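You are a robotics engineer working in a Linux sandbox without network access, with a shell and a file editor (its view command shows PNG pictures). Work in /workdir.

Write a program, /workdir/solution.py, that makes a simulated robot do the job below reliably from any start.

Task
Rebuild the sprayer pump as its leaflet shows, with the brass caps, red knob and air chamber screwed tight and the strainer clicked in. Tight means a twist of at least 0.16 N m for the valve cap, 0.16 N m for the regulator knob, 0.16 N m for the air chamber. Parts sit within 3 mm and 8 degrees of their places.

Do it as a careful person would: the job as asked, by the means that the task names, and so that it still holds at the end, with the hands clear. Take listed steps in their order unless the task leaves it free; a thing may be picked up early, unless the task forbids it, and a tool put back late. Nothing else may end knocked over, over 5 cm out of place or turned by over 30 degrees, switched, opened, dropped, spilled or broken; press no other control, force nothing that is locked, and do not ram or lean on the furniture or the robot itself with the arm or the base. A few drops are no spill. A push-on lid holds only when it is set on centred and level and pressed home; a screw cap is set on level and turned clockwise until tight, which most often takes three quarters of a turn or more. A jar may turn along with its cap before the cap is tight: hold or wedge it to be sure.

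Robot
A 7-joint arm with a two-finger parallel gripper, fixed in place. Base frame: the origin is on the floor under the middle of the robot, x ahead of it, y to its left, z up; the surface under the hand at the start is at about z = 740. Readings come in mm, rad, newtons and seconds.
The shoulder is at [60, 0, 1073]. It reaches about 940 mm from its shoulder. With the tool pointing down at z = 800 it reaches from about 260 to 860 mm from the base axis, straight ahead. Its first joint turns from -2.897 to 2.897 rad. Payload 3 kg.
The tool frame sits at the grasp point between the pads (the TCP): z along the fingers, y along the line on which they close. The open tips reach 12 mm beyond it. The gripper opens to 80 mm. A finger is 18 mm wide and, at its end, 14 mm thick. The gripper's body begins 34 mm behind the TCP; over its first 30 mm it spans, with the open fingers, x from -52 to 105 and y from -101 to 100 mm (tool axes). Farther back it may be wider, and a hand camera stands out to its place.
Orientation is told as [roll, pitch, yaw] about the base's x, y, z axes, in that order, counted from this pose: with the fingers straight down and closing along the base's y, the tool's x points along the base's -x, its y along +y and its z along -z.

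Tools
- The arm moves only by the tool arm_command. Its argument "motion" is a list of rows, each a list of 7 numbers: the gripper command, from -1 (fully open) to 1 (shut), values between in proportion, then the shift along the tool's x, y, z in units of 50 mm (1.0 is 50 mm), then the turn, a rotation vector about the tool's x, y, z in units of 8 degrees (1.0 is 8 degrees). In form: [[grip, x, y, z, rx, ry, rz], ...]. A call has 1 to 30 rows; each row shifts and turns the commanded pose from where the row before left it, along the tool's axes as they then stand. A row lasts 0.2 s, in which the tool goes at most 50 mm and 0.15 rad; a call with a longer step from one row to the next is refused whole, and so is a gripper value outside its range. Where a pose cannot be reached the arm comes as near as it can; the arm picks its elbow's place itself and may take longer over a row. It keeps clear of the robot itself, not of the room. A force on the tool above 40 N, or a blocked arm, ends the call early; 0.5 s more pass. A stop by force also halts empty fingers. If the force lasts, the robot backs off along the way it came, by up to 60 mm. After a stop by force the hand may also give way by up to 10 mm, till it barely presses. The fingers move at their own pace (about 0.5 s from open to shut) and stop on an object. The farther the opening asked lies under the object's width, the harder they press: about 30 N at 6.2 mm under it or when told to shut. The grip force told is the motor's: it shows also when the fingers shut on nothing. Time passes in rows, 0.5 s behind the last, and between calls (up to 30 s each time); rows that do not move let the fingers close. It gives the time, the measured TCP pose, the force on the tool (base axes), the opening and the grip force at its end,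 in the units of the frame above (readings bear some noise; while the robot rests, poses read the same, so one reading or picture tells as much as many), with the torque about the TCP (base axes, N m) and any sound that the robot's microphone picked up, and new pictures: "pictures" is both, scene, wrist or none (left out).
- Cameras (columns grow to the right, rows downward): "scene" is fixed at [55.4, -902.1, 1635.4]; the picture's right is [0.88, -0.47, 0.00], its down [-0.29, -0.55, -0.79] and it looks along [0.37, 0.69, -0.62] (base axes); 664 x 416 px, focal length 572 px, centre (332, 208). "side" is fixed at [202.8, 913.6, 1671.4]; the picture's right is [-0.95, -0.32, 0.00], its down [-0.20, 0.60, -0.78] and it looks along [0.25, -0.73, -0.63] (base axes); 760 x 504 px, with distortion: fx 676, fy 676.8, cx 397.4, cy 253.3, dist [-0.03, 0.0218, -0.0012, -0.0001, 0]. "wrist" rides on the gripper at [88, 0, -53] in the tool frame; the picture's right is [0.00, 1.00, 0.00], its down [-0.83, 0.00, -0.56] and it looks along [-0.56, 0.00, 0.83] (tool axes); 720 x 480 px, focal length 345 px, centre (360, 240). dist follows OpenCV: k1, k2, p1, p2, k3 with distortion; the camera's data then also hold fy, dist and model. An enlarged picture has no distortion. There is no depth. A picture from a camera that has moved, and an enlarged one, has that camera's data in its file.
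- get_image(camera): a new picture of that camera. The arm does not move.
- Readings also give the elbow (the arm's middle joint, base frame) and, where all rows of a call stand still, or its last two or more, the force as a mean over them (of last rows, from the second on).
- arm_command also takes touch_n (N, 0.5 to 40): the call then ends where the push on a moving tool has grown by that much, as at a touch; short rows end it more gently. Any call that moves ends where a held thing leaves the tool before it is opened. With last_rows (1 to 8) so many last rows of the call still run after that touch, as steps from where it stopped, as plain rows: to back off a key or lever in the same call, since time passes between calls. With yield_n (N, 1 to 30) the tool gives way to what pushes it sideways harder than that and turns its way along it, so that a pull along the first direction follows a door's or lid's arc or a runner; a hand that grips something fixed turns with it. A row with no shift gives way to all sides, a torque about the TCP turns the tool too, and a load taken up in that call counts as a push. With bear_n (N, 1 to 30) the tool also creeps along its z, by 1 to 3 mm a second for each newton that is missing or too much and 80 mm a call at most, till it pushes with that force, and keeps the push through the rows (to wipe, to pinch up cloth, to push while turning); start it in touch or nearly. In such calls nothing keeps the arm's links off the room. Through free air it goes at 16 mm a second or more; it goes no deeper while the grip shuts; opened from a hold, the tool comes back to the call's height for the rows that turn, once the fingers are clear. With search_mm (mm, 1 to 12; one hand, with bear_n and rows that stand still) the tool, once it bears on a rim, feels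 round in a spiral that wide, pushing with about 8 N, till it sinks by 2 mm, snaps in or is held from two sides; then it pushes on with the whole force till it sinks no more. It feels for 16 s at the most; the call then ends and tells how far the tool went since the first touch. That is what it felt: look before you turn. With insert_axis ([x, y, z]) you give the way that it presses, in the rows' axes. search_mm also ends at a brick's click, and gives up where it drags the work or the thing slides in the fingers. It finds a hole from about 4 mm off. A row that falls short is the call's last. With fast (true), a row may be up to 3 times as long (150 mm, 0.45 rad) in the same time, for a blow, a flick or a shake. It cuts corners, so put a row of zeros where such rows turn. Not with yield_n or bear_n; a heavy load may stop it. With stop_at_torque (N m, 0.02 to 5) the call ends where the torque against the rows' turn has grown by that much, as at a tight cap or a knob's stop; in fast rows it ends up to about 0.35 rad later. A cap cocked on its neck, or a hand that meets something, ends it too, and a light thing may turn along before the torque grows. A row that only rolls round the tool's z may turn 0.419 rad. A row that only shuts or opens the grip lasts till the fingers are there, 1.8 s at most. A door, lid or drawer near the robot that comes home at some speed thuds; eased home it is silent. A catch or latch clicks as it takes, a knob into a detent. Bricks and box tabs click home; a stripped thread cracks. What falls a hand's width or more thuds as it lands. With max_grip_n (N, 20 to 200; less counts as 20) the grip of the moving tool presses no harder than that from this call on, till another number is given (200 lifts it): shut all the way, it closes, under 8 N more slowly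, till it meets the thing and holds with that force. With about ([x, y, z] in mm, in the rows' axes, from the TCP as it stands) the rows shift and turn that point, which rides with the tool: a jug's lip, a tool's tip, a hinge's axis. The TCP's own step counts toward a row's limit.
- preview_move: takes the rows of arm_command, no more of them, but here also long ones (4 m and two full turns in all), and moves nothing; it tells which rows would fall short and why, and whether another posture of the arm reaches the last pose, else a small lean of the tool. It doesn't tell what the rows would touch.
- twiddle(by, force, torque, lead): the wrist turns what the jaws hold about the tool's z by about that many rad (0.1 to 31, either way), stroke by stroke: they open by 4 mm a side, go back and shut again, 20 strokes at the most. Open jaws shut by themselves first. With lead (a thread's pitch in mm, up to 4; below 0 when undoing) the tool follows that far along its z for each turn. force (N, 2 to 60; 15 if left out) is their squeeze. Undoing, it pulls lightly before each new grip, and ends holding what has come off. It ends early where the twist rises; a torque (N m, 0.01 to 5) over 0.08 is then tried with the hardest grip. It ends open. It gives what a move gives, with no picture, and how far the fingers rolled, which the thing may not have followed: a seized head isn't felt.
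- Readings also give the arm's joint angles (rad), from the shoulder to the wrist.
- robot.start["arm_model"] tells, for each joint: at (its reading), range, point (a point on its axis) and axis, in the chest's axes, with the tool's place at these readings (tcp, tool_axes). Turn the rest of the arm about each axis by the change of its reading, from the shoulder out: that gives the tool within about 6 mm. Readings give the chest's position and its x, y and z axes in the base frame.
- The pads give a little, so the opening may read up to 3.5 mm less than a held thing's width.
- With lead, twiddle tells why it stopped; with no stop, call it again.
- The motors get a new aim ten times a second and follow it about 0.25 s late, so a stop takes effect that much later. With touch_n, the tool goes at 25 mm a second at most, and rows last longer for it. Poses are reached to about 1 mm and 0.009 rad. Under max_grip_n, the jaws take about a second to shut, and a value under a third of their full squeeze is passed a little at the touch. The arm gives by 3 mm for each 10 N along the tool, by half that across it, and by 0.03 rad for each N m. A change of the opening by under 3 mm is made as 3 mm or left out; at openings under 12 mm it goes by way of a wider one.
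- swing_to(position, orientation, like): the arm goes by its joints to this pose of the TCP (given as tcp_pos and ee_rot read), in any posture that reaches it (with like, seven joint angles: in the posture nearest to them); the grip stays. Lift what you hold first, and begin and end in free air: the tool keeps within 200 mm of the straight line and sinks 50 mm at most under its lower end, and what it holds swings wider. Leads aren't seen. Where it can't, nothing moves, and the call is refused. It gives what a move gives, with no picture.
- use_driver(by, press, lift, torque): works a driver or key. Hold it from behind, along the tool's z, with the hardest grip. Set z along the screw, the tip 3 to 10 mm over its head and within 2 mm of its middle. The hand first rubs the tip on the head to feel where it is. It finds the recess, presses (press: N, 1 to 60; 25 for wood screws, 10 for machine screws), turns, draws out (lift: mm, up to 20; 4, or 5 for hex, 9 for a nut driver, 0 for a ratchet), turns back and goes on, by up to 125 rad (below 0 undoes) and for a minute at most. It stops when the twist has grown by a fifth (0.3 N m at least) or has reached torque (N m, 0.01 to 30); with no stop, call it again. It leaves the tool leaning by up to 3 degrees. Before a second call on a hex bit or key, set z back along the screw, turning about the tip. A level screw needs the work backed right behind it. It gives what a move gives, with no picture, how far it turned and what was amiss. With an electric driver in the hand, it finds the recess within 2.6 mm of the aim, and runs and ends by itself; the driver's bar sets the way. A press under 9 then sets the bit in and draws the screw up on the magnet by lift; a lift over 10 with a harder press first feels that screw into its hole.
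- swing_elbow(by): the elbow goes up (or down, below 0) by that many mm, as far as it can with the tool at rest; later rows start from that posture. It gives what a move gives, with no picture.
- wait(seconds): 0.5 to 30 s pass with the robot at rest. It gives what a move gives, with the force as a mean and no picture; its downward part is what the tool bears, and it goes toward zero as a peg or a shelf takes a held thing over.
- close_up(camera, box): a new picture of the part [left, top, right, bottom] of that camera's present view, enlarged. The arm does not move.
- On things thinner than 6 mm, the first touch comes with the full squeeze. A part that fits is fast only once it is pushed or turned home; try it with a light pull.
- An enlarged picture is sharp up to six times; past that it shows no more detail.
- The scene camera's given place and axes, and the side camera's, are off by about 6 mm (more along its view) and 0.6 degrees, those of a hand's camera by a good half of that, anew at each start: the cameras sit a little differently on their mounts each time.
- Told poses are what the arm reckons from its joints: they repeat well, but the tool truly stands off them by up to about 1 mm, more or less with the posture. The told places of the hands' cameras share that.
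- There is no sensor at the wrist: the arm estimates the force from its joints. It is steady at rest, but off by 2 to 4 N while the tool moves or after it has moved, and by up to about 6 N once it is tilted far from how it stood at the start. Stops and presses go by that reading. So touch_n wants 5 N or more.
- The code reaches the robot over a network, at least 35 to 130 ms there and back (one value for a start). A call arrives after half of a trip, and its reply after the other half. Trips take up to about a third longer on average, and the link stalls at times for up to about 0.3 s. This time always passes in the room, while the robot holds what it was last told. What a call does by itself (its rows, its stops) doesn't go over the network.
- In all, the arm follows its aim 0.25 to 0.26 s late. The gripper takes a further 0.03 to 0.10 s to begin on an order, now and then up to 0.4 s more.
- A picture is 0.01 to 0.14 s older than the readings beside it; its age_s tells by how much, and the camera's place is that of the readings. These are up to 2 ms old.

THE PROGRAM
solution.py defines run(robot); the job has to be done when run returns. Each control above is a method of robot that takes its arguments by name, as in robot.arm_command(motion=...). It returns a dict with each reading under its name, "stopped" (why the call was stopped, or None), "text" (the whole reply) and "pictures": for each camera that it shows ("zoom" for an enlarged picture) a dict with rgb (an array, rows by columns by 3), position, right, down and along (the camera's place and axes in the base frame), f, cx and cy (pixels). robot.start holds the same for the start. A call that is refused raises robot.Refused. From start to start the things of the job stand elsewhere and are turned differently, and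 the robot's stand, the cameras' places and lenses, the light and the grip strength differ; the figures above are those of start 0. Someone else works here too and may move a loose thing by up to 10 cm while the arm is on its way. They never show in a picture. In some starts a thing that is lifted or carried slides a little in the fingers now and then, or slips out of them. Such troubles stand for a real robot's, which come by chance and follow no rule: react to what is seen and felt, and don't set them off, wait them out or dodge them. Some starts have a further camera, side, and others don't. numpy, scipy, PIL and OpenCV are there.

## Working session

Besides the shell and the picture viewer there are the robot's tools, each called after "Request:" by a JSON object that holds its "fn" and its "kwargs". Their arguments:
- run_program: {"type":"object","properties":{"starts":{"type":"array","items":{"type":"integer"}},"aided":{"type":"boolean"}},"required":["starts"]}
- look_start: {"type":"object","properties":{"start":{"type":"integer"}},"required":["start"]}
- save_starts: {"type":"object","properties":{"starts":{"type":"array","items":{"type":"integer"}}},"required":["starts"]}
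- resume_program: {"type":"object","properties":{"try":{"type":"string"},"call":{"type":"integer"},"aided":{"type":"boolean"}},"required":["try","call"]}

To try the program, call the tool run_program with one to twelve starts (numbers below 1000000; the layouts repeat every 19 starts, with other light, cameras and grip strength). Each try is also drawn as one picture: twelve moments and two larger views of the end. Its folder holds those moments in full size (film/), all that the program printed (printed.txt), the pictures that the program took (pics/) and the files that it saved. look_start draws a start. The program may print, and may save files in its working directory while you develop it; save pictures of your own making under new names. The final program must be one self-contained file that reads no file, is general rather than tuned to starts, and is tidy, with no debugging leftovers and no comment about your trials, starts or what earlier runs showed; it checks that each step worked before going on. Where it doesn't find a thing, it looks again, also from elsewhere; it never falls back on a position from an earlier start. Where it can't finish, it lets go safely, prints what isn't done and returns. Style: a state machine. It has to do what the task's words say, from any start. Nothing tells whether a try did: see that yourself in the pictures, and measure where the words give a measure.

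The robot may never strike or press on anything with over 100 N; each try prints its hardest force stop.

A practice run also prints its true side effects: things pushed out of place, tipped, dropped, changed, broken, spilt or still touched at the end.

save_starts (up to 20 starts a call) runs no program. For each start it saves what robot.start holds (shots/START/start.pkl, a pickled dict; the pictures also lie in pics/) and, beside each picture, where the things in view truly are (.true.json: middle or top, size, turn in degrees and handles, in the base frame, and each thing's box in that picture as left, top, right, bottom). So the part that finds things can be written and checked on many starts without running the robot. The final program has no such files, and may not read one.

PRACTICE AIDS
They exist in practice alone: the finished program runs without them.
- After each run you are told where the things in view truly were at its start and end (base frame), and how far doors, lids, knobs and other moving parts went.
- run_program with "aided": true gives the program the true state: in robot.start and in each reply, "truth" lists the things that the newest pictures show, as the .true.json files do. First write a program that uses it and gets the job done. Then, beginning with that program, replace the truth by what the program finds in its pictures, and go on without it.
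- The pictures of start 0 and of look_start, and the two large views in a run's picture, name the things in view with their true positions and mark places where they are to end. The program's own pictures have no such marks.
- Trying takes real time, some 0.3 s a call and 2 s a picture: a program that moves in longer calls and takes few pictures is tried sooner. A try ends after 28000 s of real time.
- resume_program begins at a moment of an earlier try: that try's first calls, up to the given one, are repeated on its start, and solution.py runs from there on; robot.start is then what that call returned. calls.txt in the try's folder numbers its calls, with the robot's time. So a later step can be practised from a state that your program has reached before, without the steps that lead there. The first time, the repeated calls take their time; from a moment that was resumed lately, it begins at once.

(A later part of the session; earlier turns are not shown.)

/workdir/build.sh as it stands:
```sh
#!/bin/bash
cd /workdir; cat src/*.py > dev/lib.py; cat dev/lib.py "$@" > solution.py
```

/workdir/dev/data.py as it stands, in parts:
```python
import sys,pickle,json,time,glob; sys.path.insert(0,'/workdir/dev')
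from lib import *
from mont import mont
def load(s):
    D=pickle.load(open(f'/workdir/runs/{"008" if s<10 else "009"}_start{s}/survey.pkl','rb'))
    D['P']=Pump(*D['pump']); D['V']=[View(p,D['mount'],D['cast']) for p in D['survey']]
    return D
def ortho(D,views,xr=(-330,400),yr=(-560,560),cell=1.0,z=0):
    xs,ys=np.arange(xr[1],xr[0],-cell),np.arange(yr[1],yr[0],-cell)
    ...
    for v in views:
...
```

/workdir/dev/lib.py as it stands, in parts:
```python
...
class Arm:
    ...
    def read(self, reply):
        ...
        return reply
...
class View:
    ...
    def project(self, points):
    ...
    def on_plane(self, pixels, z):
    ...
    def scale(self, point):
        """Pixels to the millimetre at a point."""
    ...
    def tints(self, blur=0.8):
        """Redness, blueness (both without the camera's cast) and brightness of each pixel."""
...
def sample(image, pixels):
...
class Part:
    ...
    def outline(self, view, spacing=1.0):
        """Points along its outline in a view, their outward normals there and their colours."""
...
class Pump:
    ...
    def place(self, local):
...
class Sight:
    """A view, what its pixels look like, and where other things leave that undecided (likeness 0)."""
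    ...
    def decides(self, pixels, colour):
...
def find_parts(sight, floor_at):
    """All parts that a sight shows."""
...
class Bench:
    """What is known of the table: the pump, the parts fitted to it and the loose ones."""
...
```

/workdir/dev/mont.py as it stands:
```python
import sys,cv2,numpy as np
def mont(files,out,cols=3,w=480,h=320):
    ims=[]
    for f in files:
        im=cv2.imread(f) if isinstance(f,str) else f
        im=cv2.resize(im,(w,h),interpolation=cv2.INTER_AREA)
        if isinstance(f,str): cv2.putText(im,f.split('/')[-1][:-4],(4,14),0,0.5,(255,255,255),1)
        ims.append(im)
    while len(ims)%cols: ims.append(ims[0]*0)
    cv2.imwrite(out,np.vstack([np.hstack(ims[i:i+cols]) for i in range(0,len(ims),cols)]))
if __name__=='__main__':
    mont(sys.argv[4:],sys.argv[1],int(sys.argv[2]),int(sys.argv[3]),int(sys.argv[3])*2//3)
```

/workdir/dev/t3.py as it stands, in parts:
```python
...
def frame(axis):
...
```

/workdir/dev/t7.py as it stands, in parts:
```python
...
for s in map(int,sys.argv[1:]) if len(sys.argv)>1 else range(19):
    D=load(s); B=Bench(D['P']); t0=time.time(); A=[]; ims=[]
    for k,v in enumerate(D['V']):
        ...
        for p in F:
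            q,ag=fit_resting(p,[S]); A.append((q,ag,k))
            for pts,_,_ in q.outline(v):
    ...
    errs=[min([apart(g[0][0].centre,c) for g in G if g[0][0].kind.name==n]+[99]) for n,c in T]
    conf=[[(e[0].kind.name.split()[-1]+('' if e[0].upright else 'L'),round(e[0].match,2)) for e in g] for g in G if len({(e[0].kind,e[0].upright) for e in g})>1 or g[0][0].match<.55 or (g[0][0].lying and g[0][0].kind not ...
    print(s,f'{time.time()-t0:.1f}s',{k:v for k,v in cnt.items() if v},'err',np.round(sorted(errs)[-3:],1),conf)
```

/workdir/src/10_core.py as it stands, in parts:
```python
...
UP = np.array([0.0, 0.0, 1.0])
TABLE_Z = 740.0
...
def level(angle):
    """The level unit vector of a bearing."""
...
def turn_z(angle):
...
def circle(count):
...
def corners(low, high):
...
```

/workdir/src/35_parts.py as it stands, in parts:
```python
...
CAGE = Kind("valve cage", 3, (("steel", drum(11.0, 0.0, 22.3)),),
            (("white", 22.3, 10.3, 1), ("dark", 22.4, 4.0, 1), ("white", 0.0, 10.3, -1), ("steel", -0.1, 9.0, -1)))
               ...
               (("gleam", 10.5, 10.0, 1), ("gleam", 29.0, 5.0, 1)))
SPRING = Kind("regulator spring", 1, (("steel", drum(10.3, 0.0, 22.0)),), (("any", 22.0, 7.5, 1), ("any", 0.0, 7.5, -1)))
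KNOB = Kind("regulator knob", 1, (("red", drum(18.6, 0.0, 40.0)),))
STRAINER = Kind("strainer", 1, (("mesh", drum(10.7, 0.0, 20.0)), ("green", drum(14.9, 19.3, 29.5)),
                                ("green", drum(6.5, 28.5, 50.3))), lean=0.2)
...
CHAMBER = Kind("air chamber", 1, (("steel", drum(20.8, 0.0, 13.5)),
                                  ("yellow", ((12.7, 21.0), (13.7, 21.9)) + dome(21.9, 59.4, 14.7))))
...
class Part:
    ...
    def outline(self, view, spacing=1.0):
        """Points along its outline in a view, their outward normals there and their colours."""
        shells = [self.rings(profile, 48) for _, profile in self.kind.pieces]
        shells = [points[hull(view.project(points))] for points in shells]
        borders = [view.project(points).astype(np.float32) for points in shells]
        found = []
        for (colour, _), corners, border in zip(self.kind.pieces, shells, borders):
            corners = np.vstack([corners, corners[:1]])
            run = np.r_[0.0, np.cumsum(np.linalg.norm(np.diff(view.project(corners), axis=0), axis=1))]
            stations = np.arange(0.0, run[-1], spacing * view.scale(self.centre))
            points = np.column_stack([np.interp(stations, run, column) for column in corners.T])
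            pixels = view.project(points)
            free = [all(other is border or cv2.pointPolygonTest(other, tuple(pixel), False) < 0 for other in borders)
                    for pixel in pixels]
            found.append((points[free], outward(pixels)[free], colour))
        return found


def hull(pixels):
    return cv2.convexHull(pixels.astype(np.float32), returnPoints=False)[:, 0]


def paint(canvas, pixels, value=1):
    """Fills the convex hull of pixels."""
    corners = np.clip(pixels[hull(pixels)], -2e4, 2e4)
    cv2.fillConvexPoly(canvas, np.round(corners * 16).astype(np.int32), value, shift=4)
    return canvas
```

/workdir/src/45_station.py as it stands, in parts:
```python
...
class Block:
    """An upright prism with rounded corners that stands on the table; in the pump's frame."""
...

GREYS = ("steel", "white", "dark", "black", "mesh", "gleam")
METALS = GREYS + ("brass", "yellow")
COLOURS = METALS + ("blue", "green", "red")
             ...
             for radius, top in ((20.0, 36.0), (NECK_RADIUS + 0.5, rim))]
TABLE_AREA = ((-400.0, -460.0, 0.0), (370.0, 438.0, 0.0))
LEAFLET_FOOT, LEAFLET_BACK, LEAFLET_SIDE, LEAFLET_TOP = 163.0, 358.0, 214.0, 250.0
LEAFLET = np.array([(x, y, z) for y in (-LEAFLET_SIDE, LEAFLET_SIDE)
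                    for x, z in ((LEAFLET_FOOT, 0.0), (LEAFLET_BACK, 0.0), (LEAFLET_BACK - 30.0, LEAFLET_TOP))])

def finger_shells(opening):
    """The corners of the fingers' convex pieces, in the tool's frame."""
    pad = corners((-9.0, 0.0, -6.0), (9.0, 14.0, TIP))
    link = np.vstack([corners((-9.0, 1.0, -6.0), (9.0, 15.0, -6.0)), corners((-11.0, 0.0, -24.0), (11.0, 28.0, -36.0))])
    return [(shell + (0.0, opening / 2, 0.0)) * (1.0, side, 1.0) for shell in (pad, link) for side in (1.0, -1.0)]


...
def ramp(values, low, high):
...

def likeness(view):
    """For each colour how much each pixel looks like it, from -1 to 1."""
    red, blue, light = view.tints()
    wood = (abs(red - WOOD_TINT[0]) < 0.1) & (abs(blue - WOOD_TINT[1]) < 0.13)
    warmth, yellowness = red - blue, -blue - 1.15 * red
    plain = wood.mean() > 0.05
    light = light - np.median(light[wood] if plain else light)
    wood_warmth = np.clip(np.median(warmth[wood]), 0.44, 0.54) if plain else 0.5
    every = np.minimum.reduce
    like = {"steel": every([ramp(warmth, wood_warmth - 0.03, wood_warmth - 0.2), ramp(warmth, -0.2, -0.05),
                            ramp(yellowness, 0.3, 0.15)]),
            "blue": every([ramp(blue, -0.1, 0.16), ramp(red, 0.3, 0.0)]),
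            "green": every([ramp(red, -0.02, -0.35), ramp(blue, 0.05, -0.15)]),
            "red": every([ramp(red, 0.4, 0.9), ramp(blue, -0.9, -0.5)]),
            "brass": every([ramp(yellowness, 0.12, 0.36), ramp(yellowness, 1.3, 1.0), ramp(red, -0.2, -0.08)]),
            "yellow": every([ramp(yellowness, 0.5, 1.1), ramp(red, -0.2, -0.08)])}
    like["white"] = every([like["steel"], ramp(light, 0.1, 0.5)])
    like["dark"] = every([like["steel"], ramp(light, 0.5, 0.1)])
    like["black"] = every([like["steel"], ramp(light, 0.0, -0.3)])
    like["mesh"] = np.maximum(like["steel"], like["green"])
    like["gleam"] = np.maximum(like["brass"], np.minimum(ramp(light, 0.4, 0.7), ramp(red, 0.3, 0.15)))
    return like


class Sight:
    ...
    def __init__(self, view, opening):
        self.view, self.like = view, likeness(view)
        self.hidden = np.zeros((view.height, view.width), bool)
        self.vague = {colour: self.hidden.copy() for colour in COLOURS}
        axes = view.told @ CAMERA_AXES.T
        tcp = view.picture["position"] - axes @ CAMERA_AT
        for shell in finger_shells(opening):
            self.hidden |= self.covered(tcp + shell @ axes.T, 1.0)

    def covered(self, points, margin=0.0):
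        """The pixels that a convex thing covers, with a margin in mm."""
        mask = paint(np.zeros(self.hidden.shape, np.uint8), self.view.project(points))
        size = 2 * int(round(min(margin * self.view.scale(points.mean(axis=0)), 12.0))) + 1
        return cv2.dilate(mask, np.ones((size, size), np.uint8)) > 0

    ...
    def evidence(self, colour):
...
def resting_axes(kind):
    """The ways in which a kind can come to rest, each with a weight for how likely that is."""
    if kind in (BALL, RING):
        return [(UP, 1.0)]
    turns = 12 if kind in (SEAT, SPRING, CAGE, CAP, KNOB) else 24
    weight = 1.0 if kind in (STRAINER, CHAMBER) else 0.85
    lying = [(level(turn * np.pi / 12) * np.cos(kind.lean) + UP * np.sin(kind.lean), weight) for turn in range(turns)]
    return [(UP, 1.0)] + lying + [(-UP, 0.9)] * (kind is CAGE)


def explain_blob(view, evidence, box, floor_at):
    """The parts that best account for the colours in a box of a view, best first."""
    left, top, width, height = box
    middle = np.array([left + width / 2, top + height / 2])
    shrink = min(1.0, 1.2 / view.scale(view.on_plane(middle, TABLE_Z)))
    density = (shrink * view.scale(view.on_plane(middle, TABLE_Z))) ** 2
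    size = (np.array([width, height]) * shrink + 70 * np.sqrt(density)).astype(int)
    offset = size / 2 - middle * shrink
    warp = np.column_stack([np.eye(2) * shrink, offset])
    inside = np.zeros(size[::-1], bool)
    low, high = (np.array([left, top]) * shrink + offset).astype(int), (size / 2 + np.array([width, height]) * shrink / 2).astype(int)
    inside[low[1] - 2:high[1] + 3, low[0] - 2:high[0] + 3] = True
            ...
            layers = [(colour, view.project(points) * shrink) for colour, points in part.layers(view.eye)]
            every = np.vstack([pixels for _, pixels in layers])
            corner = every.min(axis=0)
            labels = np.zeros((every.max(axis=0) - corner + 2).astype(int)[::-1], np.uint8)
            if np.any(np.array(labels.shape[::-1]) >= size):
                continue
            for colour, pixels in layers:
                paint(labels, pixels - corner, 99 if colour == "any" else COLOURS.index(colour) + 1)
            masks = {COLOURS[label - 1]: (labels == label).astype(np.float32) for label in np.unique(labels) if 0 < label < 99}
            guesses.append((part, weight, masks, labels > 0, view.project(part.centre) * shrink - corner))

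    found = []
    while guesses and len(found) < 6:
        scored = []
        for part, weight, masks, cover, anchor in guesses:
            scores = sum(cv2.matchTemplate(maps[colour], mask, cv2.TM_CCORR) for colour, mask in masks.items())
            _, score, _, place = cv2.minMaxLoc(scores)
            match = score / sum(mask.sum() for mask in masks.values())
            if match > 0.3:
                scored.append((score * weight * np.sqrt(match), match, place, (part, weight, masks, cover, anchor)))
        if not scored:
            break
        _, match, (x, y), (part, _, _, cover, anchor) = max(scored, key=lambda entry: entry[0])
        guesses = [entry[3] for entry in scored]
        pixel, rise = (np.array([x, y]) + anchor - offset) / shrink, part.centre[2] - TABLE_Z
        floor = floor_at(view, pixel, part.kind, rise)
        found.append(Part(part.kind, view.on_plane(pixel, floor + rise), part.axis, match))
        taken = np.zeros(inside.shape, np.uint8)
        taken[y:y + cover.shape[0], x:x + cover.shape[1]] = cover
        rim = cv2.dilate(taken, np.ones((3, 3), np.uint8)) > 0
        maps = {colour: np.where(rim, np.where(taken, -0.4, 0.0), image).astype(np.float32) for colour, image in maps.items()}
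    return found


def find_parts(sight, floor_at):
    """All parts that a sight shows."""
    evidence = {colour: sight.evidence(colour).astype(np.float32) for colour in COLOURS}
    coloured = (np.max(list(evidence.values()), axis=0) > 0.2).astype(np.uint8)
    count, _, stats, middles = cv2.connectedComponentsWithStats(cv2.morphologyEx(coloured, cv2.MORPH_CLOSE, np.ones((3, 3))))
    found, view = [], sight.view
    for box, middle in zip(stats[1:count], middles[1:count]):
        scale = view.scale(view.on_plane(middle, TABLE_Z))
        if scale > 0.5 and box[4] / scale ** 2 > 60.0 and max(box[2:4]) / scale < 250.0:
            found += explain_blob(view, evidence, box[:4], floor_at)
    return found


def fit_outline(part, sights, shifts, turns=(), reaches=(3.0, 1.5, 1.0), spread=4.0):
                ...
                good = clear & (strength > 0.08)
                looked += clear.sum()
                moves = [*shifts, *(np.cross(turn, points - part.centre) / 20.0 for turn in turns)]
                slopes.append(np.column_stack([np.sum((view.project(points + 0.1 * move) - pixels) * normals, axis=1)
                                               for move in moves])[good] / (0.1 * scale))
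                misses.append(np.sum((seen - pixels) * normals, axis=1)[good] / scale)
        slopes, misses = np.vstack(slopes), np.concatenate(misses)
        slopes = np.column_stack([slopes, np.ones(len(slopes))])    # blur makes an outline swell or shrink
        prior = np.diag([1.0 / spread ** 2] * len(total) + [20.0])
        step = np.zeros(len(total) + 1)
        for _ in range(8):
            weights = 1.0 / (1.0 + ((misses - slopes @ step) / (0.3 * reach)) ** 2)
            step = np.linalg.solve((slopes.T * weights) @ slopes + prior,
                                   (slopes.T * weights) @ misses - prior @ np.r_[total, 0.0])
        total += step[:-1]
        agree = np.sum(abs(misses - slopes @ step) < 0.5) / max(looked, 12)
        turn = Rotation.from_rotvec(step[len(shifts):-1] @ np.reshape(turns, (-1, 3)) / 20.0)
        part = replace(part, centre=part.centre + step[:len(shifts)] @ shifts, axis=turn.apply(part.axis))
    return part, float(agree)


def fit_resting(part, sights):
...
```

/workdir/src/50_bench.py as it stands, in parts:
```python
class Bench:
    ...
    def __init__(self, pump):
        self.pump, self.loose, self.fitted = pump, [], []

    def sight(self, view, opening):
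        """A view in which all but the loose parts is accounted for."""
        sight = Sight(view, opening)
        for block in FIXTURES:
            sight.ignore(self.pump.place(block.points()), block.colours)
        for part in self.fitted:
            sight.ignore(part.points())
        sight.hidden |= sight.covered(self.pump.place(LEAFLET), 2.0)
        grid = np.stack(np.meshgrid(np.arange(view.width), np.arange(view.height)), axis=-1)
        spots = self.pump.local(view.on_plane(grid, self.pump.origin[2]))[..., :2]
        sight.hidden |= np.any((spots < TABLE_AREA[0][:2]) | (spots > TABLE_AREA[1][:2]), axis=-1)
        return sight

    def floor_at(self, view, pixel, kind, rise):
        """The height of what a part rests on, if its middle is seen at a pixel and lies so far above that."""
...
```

View /workdir/pics/det2.png

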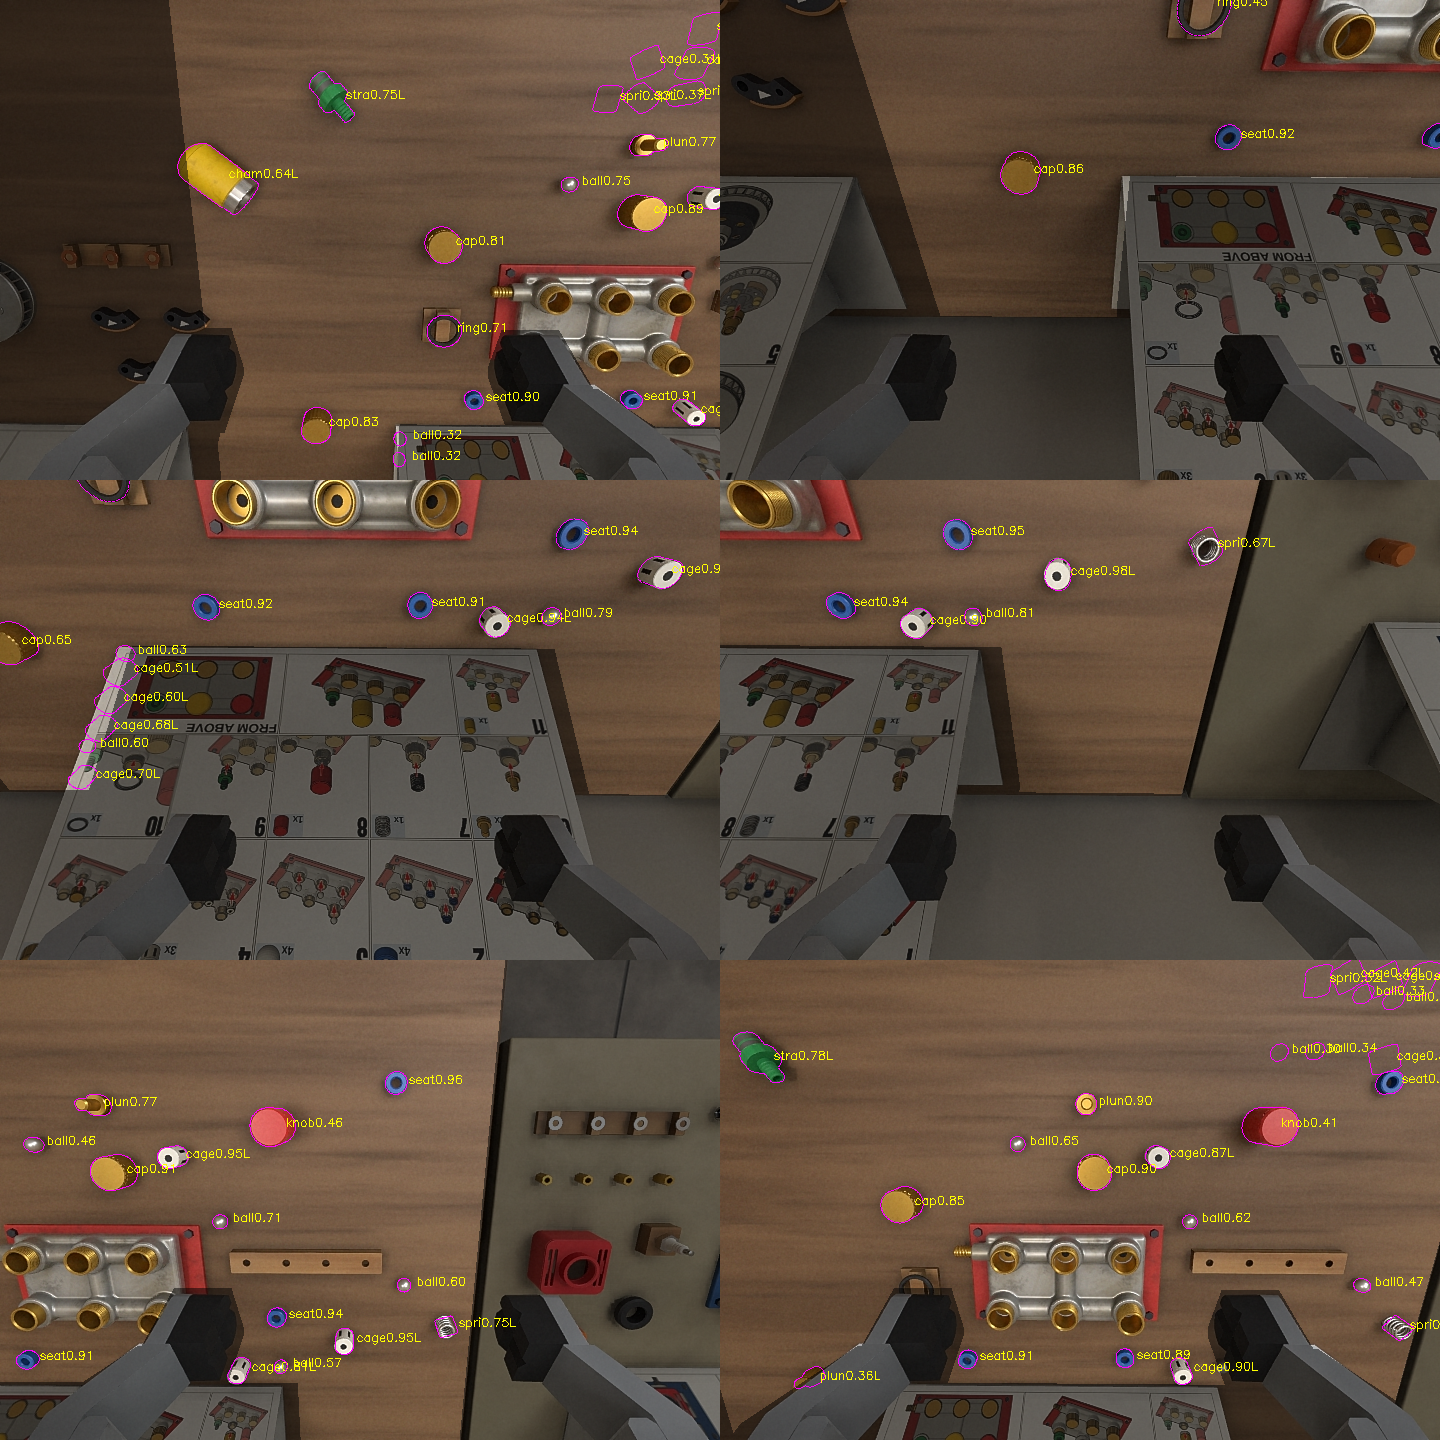

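```bash
cd /workdir && cat > dev/t8.py <<'EOF'
from data import *
from scipy.optimize import minimize
for s in range(0,19,2):
    D=load(s); P=D['P']; S=[Sight(v,80) for v in D['V'][1:4]]
    ims=[cv2.GaussianBlur(q.like['steel'],(0,0),1.5) for q in S]
    def score(x):
        x0,y0,t,sl,w=x; up=np.array([np.cos(sl),0,np.sin(sl)]); pin=[];pout=[]
        for y in np.arange(-190,191,10): pin.append([0,y,0]+up*3); pout.append([-3,y,0])
        for d in np.arange(10,150,6):
            for e in (1,-1): pin.append(up*d+[0,e*(w-3),0]); pout.append(up*d+[0,e*(w+3),0])
        f=lambda p:P.place(np.array(p)@turn_z(t).T+[x0,y0,0]); tot=0
        for q,im in zip(S,ims):
            a,b=q.view.project(f(pin)),q.view.project(f(pout)); ok=q.decides(a,'steel')&q.decides(b,'steel'); tot+=np.sum((sample(im,a)-sample(im,b))[ok])
        return -tot
    best=min(([x0,y0,0,sl,210] for x0 in range(150,180,4) for y0 in range(-40,41,5) for sl in (.9,1.05,1.2)),key=score)
    r=minimize(lambda x:score(x/[1,1,100,50,1]),np.array(best)*[1,1,100,50,1],method='Nelder-Mead',options=dict(initial_simplex=np.array(best)*[1,1,100,50,1]+np.vstack([np.zeros(5),np.eye(5)*3]),maxfev=400))
    print(s,(r.x/[1,1,100,50,1]).round(3),round(r.fun))
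EOF
cd dev; python t8.py; python - <<'EOF'
import cv2
a=cv2.imread('/workdir/start0/pics/000_scene.png'); b=cv2.imread('/workdir/start0/pics/000_side.png')
import pickle,numpy as np
st=pickle.load(open('/workdir/shots/0/start.pkl','rb'))
a=st['pictures']['scene']['rgb'][...,::-1]; b=st['pictures']['side']['rgb'][...,::-1]
cv2.imwrite('/workdir/pics/m1.png',np.hstack([cv2.resize(a,(804,504)),b]))
EOF
```

```text
0 [ 1.61577e+02 -4.61900e+00 -1.90000e-02  1.03000e+00  2.14753e+02] -282
2 [ 1.60427e+02 -1.49060e+01 -3.00000e-03  1.03100e+00  2.14598e+02] -249
4 [ 1.64386e+02  6.26000e-01 -1.00000e-03  1.05500e+00  2.13469e+02] -293
6 [ 1.63814e+02 -2.53000e-01  4.00000e-03  1.03600e+00  2.14459e+02] -246
8 [ 1.64526e+02 -4.46000e-01 -5.00000e-03  1.03400e+00  2.14929e+02] -257
10 [ 1.52380e+02 -1.38080e+01  2.70000e-02  1.07600e+00  2.10589e+02] -70
12 [ 1.64239e+02 -7.45000e-01  1.00000e-03  1.03500e+00  2.14647e+02] -280
14 [1.57594e+02 1.22200e+00 5.00000e-03 1.03700e+00 2.14624e+02] -262
16 [ 1.64109e+02 -1.42100e+00 -1.00000e-03  1.03500e+00  2.14677e+02] -269
18 [1.56764e+02 1.54960e+01 2.80000e-02 1.02800e+00 2.15101e+02] -273
```

View /workdir/pics/m1.png

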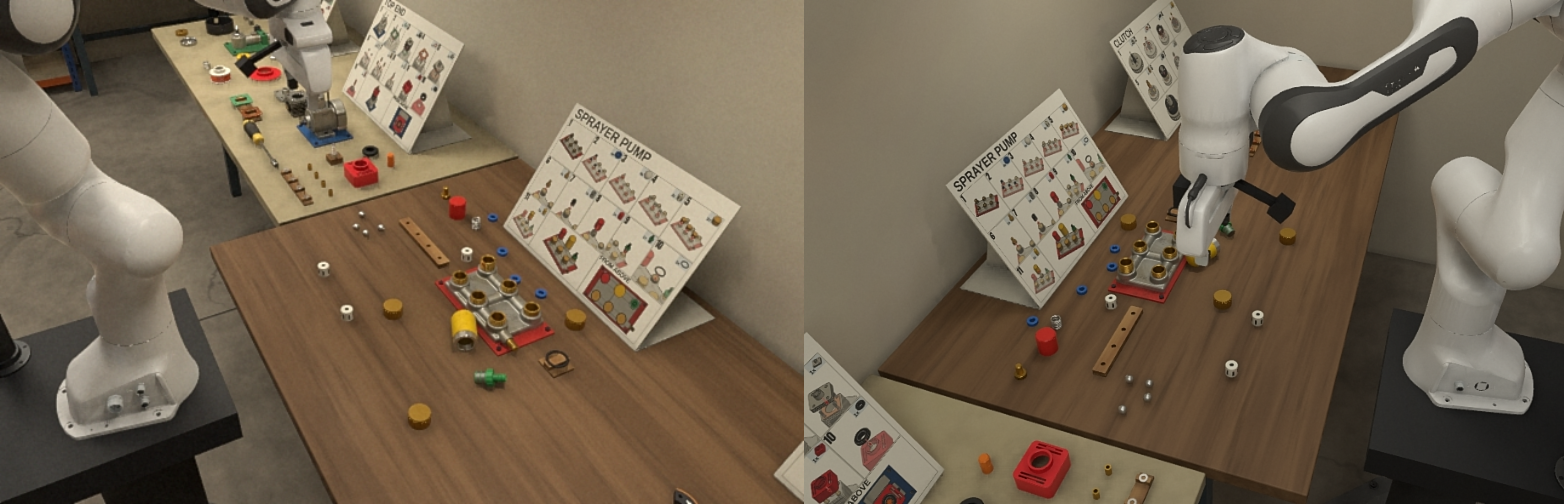

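```bash
cd /workdir && python - <<'EOF'
s=open('src/45_station.py').read()
a=s.index('TABLE_AREA'); b=s.index('def finger_shells')
s=s[:a]+'''TABLE_AREA = ((-385.0, -560.0), (370.0, 438.0))
OTHER_JOBS = [Block((10.0, -660.0), (105.0, 205.0), 0.0, 35.0, COLOURS), Block((270.0, -700.0), (120.0, 215.0), 0.0, 270.0, COLOURS),
              Block((0.0, 700.0), (400.0, 220.0), 0.0, 50.0), Block((0.0, 850.0), (400.0, 220.0), 0.0, 150.0),
              Block((270.0, 780.0), (120.0, 215.0), 0.0, 270.0), Block((875.0, 0.0), (500.0, 2000.0), 0.0, 2000.0)]


@dataclass
class Leaflet:
    """The leaning leaflet and its prop; in the pump's frame."""
    foot: tuple = (162.0, 0.0, 0.0)     # the middle of its lower edge
    turn: float = 0.0
    SLOPE, LENGTH, HALF_WIDTH, DEPTH = 1.035, 305.0, 215.0, 200.0
    RISE = np.array([np.cos(SLOPE), 0.0, np.sin(SLOPE)])

    def place(self, points):
        return np.asarray(points) @ turn_z(self.turn).T + self.foot

    def points(self):
        return self.place([corner + (0.0, side * self.HALF_WIDTH, 0.0) for side in (1, -1)
                           for corner in (np.zeros(3), self.RISE * self.LENGTH, level(0.0) * self.DEPTH)])

    def distance(self, points):
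        x, y, z = np.moveaxis((points - self.foot) @ turn_z(self.turn), -1, 0)
        before = np.maximum(z * self.RISE[0] - x * self.RISE[2], z - self.LENGTH * self.RISE[2])
        beside = abs(y) - self.HALF_WIDTH
        return np.hypot(np.maximum(before, 0.0), np.maximum(beside, 0.0)) + np.minimum(np.maximum(before, beside), 0.0)

    @classmethod
    def find(cls, sights, pump):
        """The place at which its edges best part paper from wood."""
        edge = [((0.0, y, 0.0), cls.RISE, -level(0.0)) for y in np.arange(-190.0, 191.0, 20.0)]
        edge += [(cls.RISE * up + (0.0, side * cls.HALF_WIDTH, 0.0), (0.0, -side, 0.0), (0.0, side, 0.0))
                 for up in np.arange(10.0, 150.0, 12.0) for side in (1.0, -1.0)]
        points, inward, outside = np.moveaxis(np.array(edge), 1, 0)
        papers = [cv2.GaussianBlur(sight.like["steel"], (0, 0), 2.0) for sight in sights]

        def contrast(leaflet):
            total = 0.0
            for sight, paper in zip(sights, papers):
                on, off = (sight.view.project(pump.place(leaflet.place(points + 4.0 * way))) for way in (inward, outside))
                total += np.sum((sample(paper, on) - sample(paper, off))[sight.decides(on, "steel")])
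            return total

        best = cls()
        for step, counts in ((6.0, (4, 8, 3)), (2.0, (2, 2, 2))):
            steps = np.stack(np.meshgrid(*(np.arange(-n, n + 1) * step for n in counts)), axis=-1).reshape(-1, 3)
            best = max((cls(np.add(best.foot, (x, y, 0.0)), best.turn + turn / 250.0) for x, y, turn in steps), key=contrast)
        return best


'''+s[b:]
s=s.replace('GREYS = ("steel", "white", "dark", "black", "mesh", "gleam")','GREYS = ("steel", "white", "dark", "black", "mesh", "gleam", "hollow")')
a=s.index('def likeness'); b=s.index('    every = np.minimum')
s=s[:a]+'''def local_mean(image, weights, size):
    """The weighted mean of an image over about size pixels round each pixel."""
    shape = image.shape[::-1]
    small = [cv2.resize(layer.astype(np.float32), (shape[0] // 8, shape[1] // 8), interpolation=cv2.INTER_AREA)
             for layer in (image * weights, weights)]
    total, share = (cv2.GaussianBlur(layer, (0, 0), size / 8.0) + 0.01 * layer.mean() for layer in small)
    return cv2.resize(total / share, shape)


def likeness(view):
    """For each colour how much each pixel looks like it, from -1 to 1, judged against the wood near it."""
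    red, blue, light = view.tints()
    warmth, yellowness = red - blue, -blue - 1.15 * red
    size = 25.0 * view.scale(view.on_plane(np.array([view.width, view.height]) / 2, TABLE_Z))
    wood = (abs(yellowness) < 0.08) & (abs(warmth - 0.47) < 0.13)
    if wood.mean() > 0.03:
        wood_warmth, light = local_mean(warmth, wood, size), light - local_mean(light, wood, size)
    else:
        wood_warmth, light = 0.5, light - np.median(light)
'''+s[b:]
s=s.replace("ramp(warmth, wood_warmth - 0.03, wood_warmth - 0.2)","ramp(warmth, wood_warmth - 0.02, wood_warmth - 0.17)")
s=s.replace('ramp(red, 0.4, 0.9)','ramp(red, 0.36, 0.7)').replace('ramp(yellowness, 0.5, 1.1)','ramp(yellowness, 0.4, 0.9)')
s=s.replace('''    like["mesh"] =''','''    like["hollow"] = np.minimum(ramp(light, 0.8, 0.4), 0.8)
    like["mesh"] =''')
s=s.replace('''    coloured = (np.max(list(evidence.values()), axis=0) > 0.2)''','''    coloured = (np.max([evidence[colour] for colour in COLOURS if colour != "hollow"], axis=0) > 0.2)''')
s=s.replace('''    weight = 1.0 if kind in (STRAINER, CHAMBER) else 0.85''','''    weight = 1.0 if kind in (STRAINER, CHAMBER) else 0.8''')
s=s.replace(''' + lying + [(-UP, 0.9)] * (kind is CAGE)''',''' + lying''')
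s=s.replace("def explain_blob(view, evidence, box, floor_at):","def explain_blob(sight, evidence, box, floor_at):").replace("    left, top, width, height = box\n","    view, (left, top, width, height) = sight.view, box\n").replace("explain_blob(view, evidence, box[:4]","explain_blob(sight, evidence, box[:4]")
a=s.index('    found = []\n    while guesses'); b=s.index('        taken = np.zeros')
s=s[:a]+'''    found = []
    while guesses and len(found) < 6:
        leaders, alive = {}, []
        for guess in guesses:
            part, weight, masks, cover, anchor = guess
            scores = sum(cv2.matchTemplate(maps[colour], mask, cv2.TM_CCORR) for colour, mask in masks.items())
            _, score, _, place = cv2.minMaxLoc(scores)
            match = score / sum(mask.sum() for mask in masks.values())
            if match > 0.3:
                alive.append(guess)
                entry = (weight * match ** 1.5 * cover.sum(), match, place, guess)
                leaders[part.kind, part.upright] = max(leaders.get((part.kind, part.upright), entry), entry, key=lambda e: e[0])
        guesses, finalists = alive, []
        for score, match, place, (part, _, _, cover, anchor) in sorted(leaders.values(), key=lambda e: -e[0])[:3]:
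            pixel, rise = (place + anchor - offset) / shrink, part.centre[2] - TABLE_Z
            part = replace(part, centre=view.on_plane(pixel, floor_at(view, pixel, part.kind, rise) + rise))
            part, agree = fit_resting(part, [sight])
            finalists.append((score * (0.3 + agree), replace(part, match=float(np.sqrt(match * agree))), place, cover))
        if not finalists:
            break
        _, part, (x, y), cover = max(finalists, key=lambda entry: entry[0])
        found.append(part)
'''+s[b:]
s=s.replace("agree = np.sum(abs(misses - slopes @ step) < 0.5) / max(looked, 12)","agree = np.sum(abs(misses - slopes @ step) < max(0.5, 0.9 / scale)) / max(looked, 20)")
open('src/45_station.py','w').write(s)
s=open('src/35_parts.py').read()
s=s.replace('(("any", 22.0, 7.5, 1), ("any", 0.0, 7.5, -1))','(("hollow", 22.0, 7.5, 1), ("hollow", 0.0, 7.5, -1))')
open('src/35_parts.py','w').write(s)
s=open('src/50_bench.py').read()
s=s.replace("self.pump, self.loose, self.fitted = pump, [], []","self.pump, self.leaflet, self.loose, self.fitted = pump, Leaflet(), [], []")
s=s.replace("self.pump.place(LEAFLET), 2.0)","self.pump.place(self.leaflet.points()), 3.0)\n        for block in OTHER_JOBS[:2]:\n            sight.hidden |= sight.covered(self.pump.place(block.points()))").replace("TABLE_AREA[0][:2]","TABLE_AREA[0]").replace("TABLE_AREA[1][:2]","TABLE_AREA[1]")
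open('src/50_bench.py','w').write(s)
s=open('dev/t7.py').read()
s=s.replace("t0=time.time(); A=[]","t0=time.time(); B.leaflet=Leaflet.find([Sight(v,80) for v in D['V'][1:4]],D['P']); A=[]").replace("q,ag=fit_resting(p,[S]); A.append((q,ag,k))","q=p; A+=[(q,0,k)]*(q.match>.45)")
s=s.replace("conf=[[(e[0].kind.name.split()[-1]+('' if e[0].upright else 'L'),round(e[0].match,2)) for e in g]","conf=[' '.join(e[0].kind.name.split()[-1][:4]+('' if e[0].upright else 'L')+str(int(e[0].match*100)) for e in g)").replace("'err',","np.round(B.leaflet.foot[:2]),round(B.leaflet.turn,3),'err',").replace("g[0][0].match<.55","g[0][0].match<.65")
open('dev/t7.py','w').write(s)
EOF
./build.sh; cd dev; python t7.py 0 1 2 3 4 5 6 7 8 > /tmp/a.txt & cd /workdir/dev; python t7.py 9 10 11 12 13 14 15 16 17 18 > /tmp/b.txt; wait; cat /tmp/a.txt /tmp/b.txt
```

```text
0 3.5s {'ball': 1, 'cage': -1} [162.  -4.] -0.024 err [ 1.6  1.8 99. ] ['cap90 cap90 cap89 cap86 plunL58', 'cageL80 cage74 cage71 cage66 cage65', 'ball67 cage60 cage59', 'straL64 straL57']
1 3.2s {} [164.   0.] 0.0 err [2.7 2.9 3.2] ['cageL71 cage71 cage65']
2 3.3s {} [160. -14.] -0.008 err [2.4 3.1 3.9] ['cap92 cap91 cap80 plunL55', 'cage82 cageL77 cage66']
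3 3.4s {'ball': 2} [164.   0.] 0.0 err [2.2 2.6 3. ] ['seat96 seat92 seat92 seatL69', 'cageL72 cage69 cage66', 'cage66 spriL65', 'ball51', 'ball51']
4 4.4s {'ball': 2} [164.   0.] 0.0 err [ 2.7  3.4 13.4] ['ball55 ball47', 'ball54', 'ball52']
5 3.4s {'ball': 1, 'spring': 1} [164.   0.] 0.0 err [1.6 1.9 2.1] ['plun91 plun85 plun82 plun79 ball49', 'spriL74', 'cageL74 cage72 cage64', 'cageL73 cage63 spriL61', 'ball51']
6 3.6s {'ball': 1} [164.   0.] 0.0 err [3.2 3.3 3.4] ['cap94 cap90 cap89 plunL60', 'cage86 cageL79', 'ball63 ball62', 'ball48']
7 3.7s {'ball': 1, 'plunger': 1} [164.   0.] -0.008 err [2.6 2.7 2.9] ['cage85 cage77 cage75 cage65 cage62 cageL46', 'ball53', 'plun46']
8 3.1s {'ball': 3, 'cage': -2, 'spring': 2} [164.   0.] -0.008 err [ 3.2 99.  99. ] ['spriL69 cage62', 'spriL66 cage64', 'ball55', 'ball52', 'ball47']
9 3.8s {'cage': 3, 'spring': 3} [142. -30.] -0.008 err [ 1.4  2.  99. ] ['spriL76 cage63', 'spriL59', 'spriL51', 'cageL50', 'cage48', 'cageL46', 'cageL45']
10 3.3s {'ball': 2, 'cage': 1, 'spring': 1} [150.  18.] 0.048 err [1.9 2.2 2.4] ['seat94 seat93 seat93 seat90 seatL70', 'cap92 cageL48', 'cage63 cage63 ball54', 'spriL62', 'ball60 ball58 ball58', 'straL60 straL56', 'ball59 ball52', 'ball47', 'cageL46', 'ball46']
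11 3.3s {} [164.   2.] -0.008 err [1.3 1.4 1.6] ['spri81 spri81 spri69 ball62', 'cage80 spriL65', 'ball56 ball55', 'ball51', 'ball50 ball49 ball47']
12 3.4s {'cage': -1, 'spring': 1} [164.   0.] 0.0 err [ 1.9  2.4 99. ] ['cap91 cap89 plun46', 'cage77 cageL70 cage69 spriL67 cage66', 'cage74 cageL71 cage69 cage69 cage64', 'spriL73 cage65', 'ball62', 'ball53 ball53']
13 3.8s {} [164. -28.] -0.024 err [2.1 2.2 3.5] ['ball60 ball55 ball55', 'ball56']
14 3.9s {'ball': 2} [158.   0.] 0.008 err [2.  2.2 2.6] ['spri89 spri82 spri81 spri64 ball56', 'cage85 cageL73 cage66', 'cage76 cage71 ball67', 'ball62', 'ball47', 'ball45']
15 3.2s {'ball': 2} [164.   0.] 0.0 err [1.6 1.8 1.9] ['spriL86 spri86 spri80', 'cageL70 cage63', 'cageL68 cage67', 'ball60 ball55', 'ball51', 'ball50', 'ball48']
16 4.1s {} [164.  -2.] 0.0 err [1.7 1.8 2.8] ['knob95 knob86 knobL68 knob59 knob58', 'ball57']
17 3.1s {'cage': -1, 'spring': 1} [164.   0.] 0.0 err [ 1.7  2.2 99. ] ['cage72 cageL70 spriL67 cage58', 'spriL70 cageL67 cage63', 'cage68 cageL64']
18 3.1s {'ball': 2, 'cage': -1, 'spring': 1} [156.  16.] 0.024 err [ 2.9  4.2 99. ] ['cage77 cageL72 cage65', 'cageL70 cage67 cage64', 'spriL67 cage62', 'straL63 straL47', 'ball53', 'ball49']
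```

```bash
cd /workdir/dev && cat > t9.py <<'EOF'
from data import *
import sys
rows=[]
for s in map(int,sys.argv[2:]):
    D=load(s); B=Bench(D['P']); B.leaflet=Leaflet.find([Sight(v,80) for v in D['V'][1:4]],D['P'])
    for k,v in enumerate(D['V']):
        S=B.sight(v,80)
        for p in find_parts(S,B.floor_at):
            if not eval(sys.argv[1]): continue
            c=v.project(p.centre); M=np.array([[4,0,80-4*c[0]],[0,4,80-4*c[1]]],float)
            w=lambda im:cv2.warpAffine(im,M,(160,160),flags=cv2.INTER_CUBIC).clip(0,255).astype(np.uint8)
            im=w(np.ascontiguousarray(v.rgb[...,::-1])); lk=w(np.dstack([S.like['steel'],S.like['white'],S.like['dark']]).astype(np.float32)*127+127)
            for pts,_,_ in p.outline(v):
                for x in v.project(pts): cv2.circle(im,tuple(np.round((x-c)*4+80).astype(int)),0,(255,0,255))
            cv2.putText(im,f'{s}.{k} {p.kind.name.split()[-1][:4]}{"" if p.upright else "L"} {p.match:.2f}',(2,12),0,.42,(0,255,255)); rows.append(np.vstack([im,lk]))
print(len(rows)); mont(rows[:30],'/workdir/pics/m1.png',10,160,320)
EOF
python t9.py "p.match>.45 and p.kind in (CAGE,BALL,SPRING) and (p.match<.66 or not p.upright)" 8 17 4
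```

```text
30
```

View /workdir/pics/m1.png

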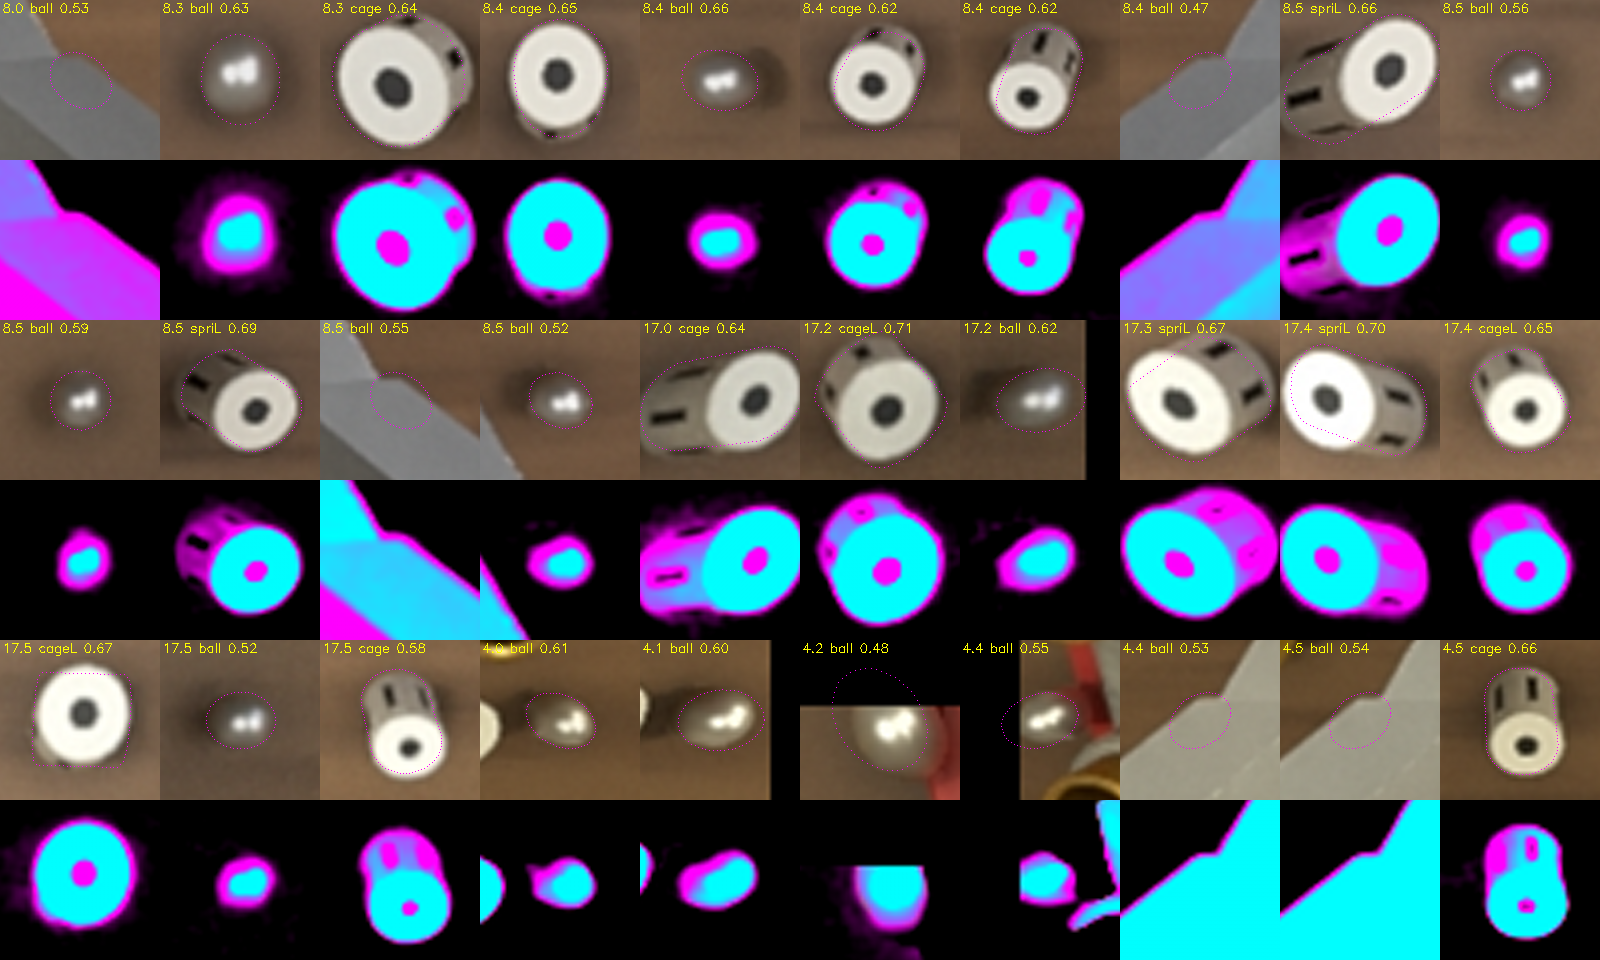

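```bash
cd /workdir && python - <<'EOF'
s=open('src/45_station.py').read()
s=s.replace('''    link = np.vstack([corners((-9.0, 1.0, -6.0), (9.0, 15.0, -6.0)), corners((-11.0, 0.0, -24.0), (11.0, 28.0, -36.0))])''','''    link = np.vstack([corners((-9.0, 1.0, -5.0), (9.0, 15.0, -6.0)), corners((-11.0, 0.0, -24.0), (11.0, 28.0, -42.0))])''')
s=s.replace('''            self.hidden |= self.covered(tcp + shell @ axes.T, 1.0)''','''            self.hidden |= self.covered(tcp + shell @ axes.T, 0.7 if shell[:, 2].max() > 0 else 3.0)''')
s=s.replace("self.view.scale(points.mean(axis=0)), 12.0))) + 1","self.view.scale(points.mean(axis=0)), 20.0))) + 1")
s=s.replace("max(0.5, 0.9 / scale)","max(0.5, 1.5 / scale)").replace("+ [20.0])","+ [max(0.5, 0.5 * scale ** 2)])")
s=s.replace("(STRAINER, CHAMBER) else 0.8","(STRAINER, CHAMBER) else 0.7")
s=s.replace('''            masks = {COLOURS[label - 1]: (labels == label).astype(np.float32) for label in np.unique(labels) if 0 < label < 99}
''','''            masks = {COLOURS[label - 1]: (labels == label).astype(np.float32) for label in np.unique(labels) if 0 < label < 99}
            weight *= 1.2 if "dark" in masks else 1.0
''')
open('src/45_station.py','w').write(s)
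EOF
./build.sh; cd dev; python t7.py 0 1 2 3 4 5 6 7 8 > /tmp/a.txt & cd /workdir/dev; python t7.py 9 10 11 12 13 14 15 16 17 18 > /tmp/b.txt; wait; cat /tmp/a.txt /tmp/b.txt
```

```text
0 3.3s {'ball': 1, 'cage': -1} [162.  -4.] -0.024 err [ 1.5  1.5 99. ] ['cap93 cap91 cap91 cap90 plun48', 'ball69 cage68 cage68']
1 3.4s {} [164.   0.] 0.0 err [2.7 2.9 3.5] []
2 2.9s {} [160. -14.] -0.008 err [2.2 2.4 3.9] []
3 3.2s {} [164.   0.] 0.0 err [1.8 2.  3. ] ['seat96 seat96 seat92 seatL75']
4 3.5s {} [164.   0.] 0.0 err [ 2.6  3.2 14.3] []
5 3.5s {} [164.   0.] 0.0 err [1.8 2.  2.2] []
6 3.3s {'ball': 1} [164.   0.] 0.0 err [2.6 2.9 3. ] ['ball56']
7 3.3s {'plunger': 1} [164.   0.] -0.008 err [2.5 2.9 3.2] ['plun47']
8 3.1s {'ball': 1} [164.   0.] -0.008 err [2.7 2.8 2.8] ['cage63 cage62', 'ball45']
9 3.6s {'cage': 2, 'spring': 1} [142. -30.] -0.008 err [1.2 1.3 2. ] ['cage54 cage51 cage48', 'cage48', 'spri46']
10 3.3s {'ball': 3, 'cage': 1} [150.  18.] 0.048 err [1.4 1.5 1.7] ['seat95 seat94 seat92 seat91 seatL73 seatL56', 'cap92 cageL48', 'cage79 cage68 ball59', 'straL64 straL59', 'ball56 ball49', 'ball52 spriL46', 'cage46', 'ball45']
11 3.4s {} [164.   2.] -0.008 err [1.1 1.6 1.8] ['spri84 spri81 spri75 ball49', 'ball64 ball51', 'ball57 ball52 ball49']
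12 3.4s {} [164.   0.] 0.0 err [1.2 1.4 1.6] ['cap91 cap90 plunL45', 'ball60 ball57 ball56']
13 4.3s {} [164. -28.] -0.024 err [2.1 2.1 3.6] []
14 3.4s {} [158.   0.] 0.008 err [1.7 2.2 2.7] ['cage89 cage85 spri56', 'spri89 spri85 spri85 spri74 ball59']
15 3.2s {} [164.   0.] 0.0 err [1.3 1.5 2.6] ['seat96 seat95 seat95 seatL57', 'cage63 cage59', 'ball61 ball55', 'ball56 ball53']
16 3.5s {} [164.  -2.] 0.0 err [1.7 2.1 2.1] ['knob98 knob86 knobL68 knob64 knob57']
17 3.1s {} [164.   0.] 0.0 err [1.4 1.4 2. ] ['spri94 spri83 spri80 ball50', 'cage82 cageL80 cage62 cage59', 'cageL77 cage74']
18 3.1s {} [156.  16.] 0.024 err [2.2 2.5 2.6] ['cage61 cage59']
```

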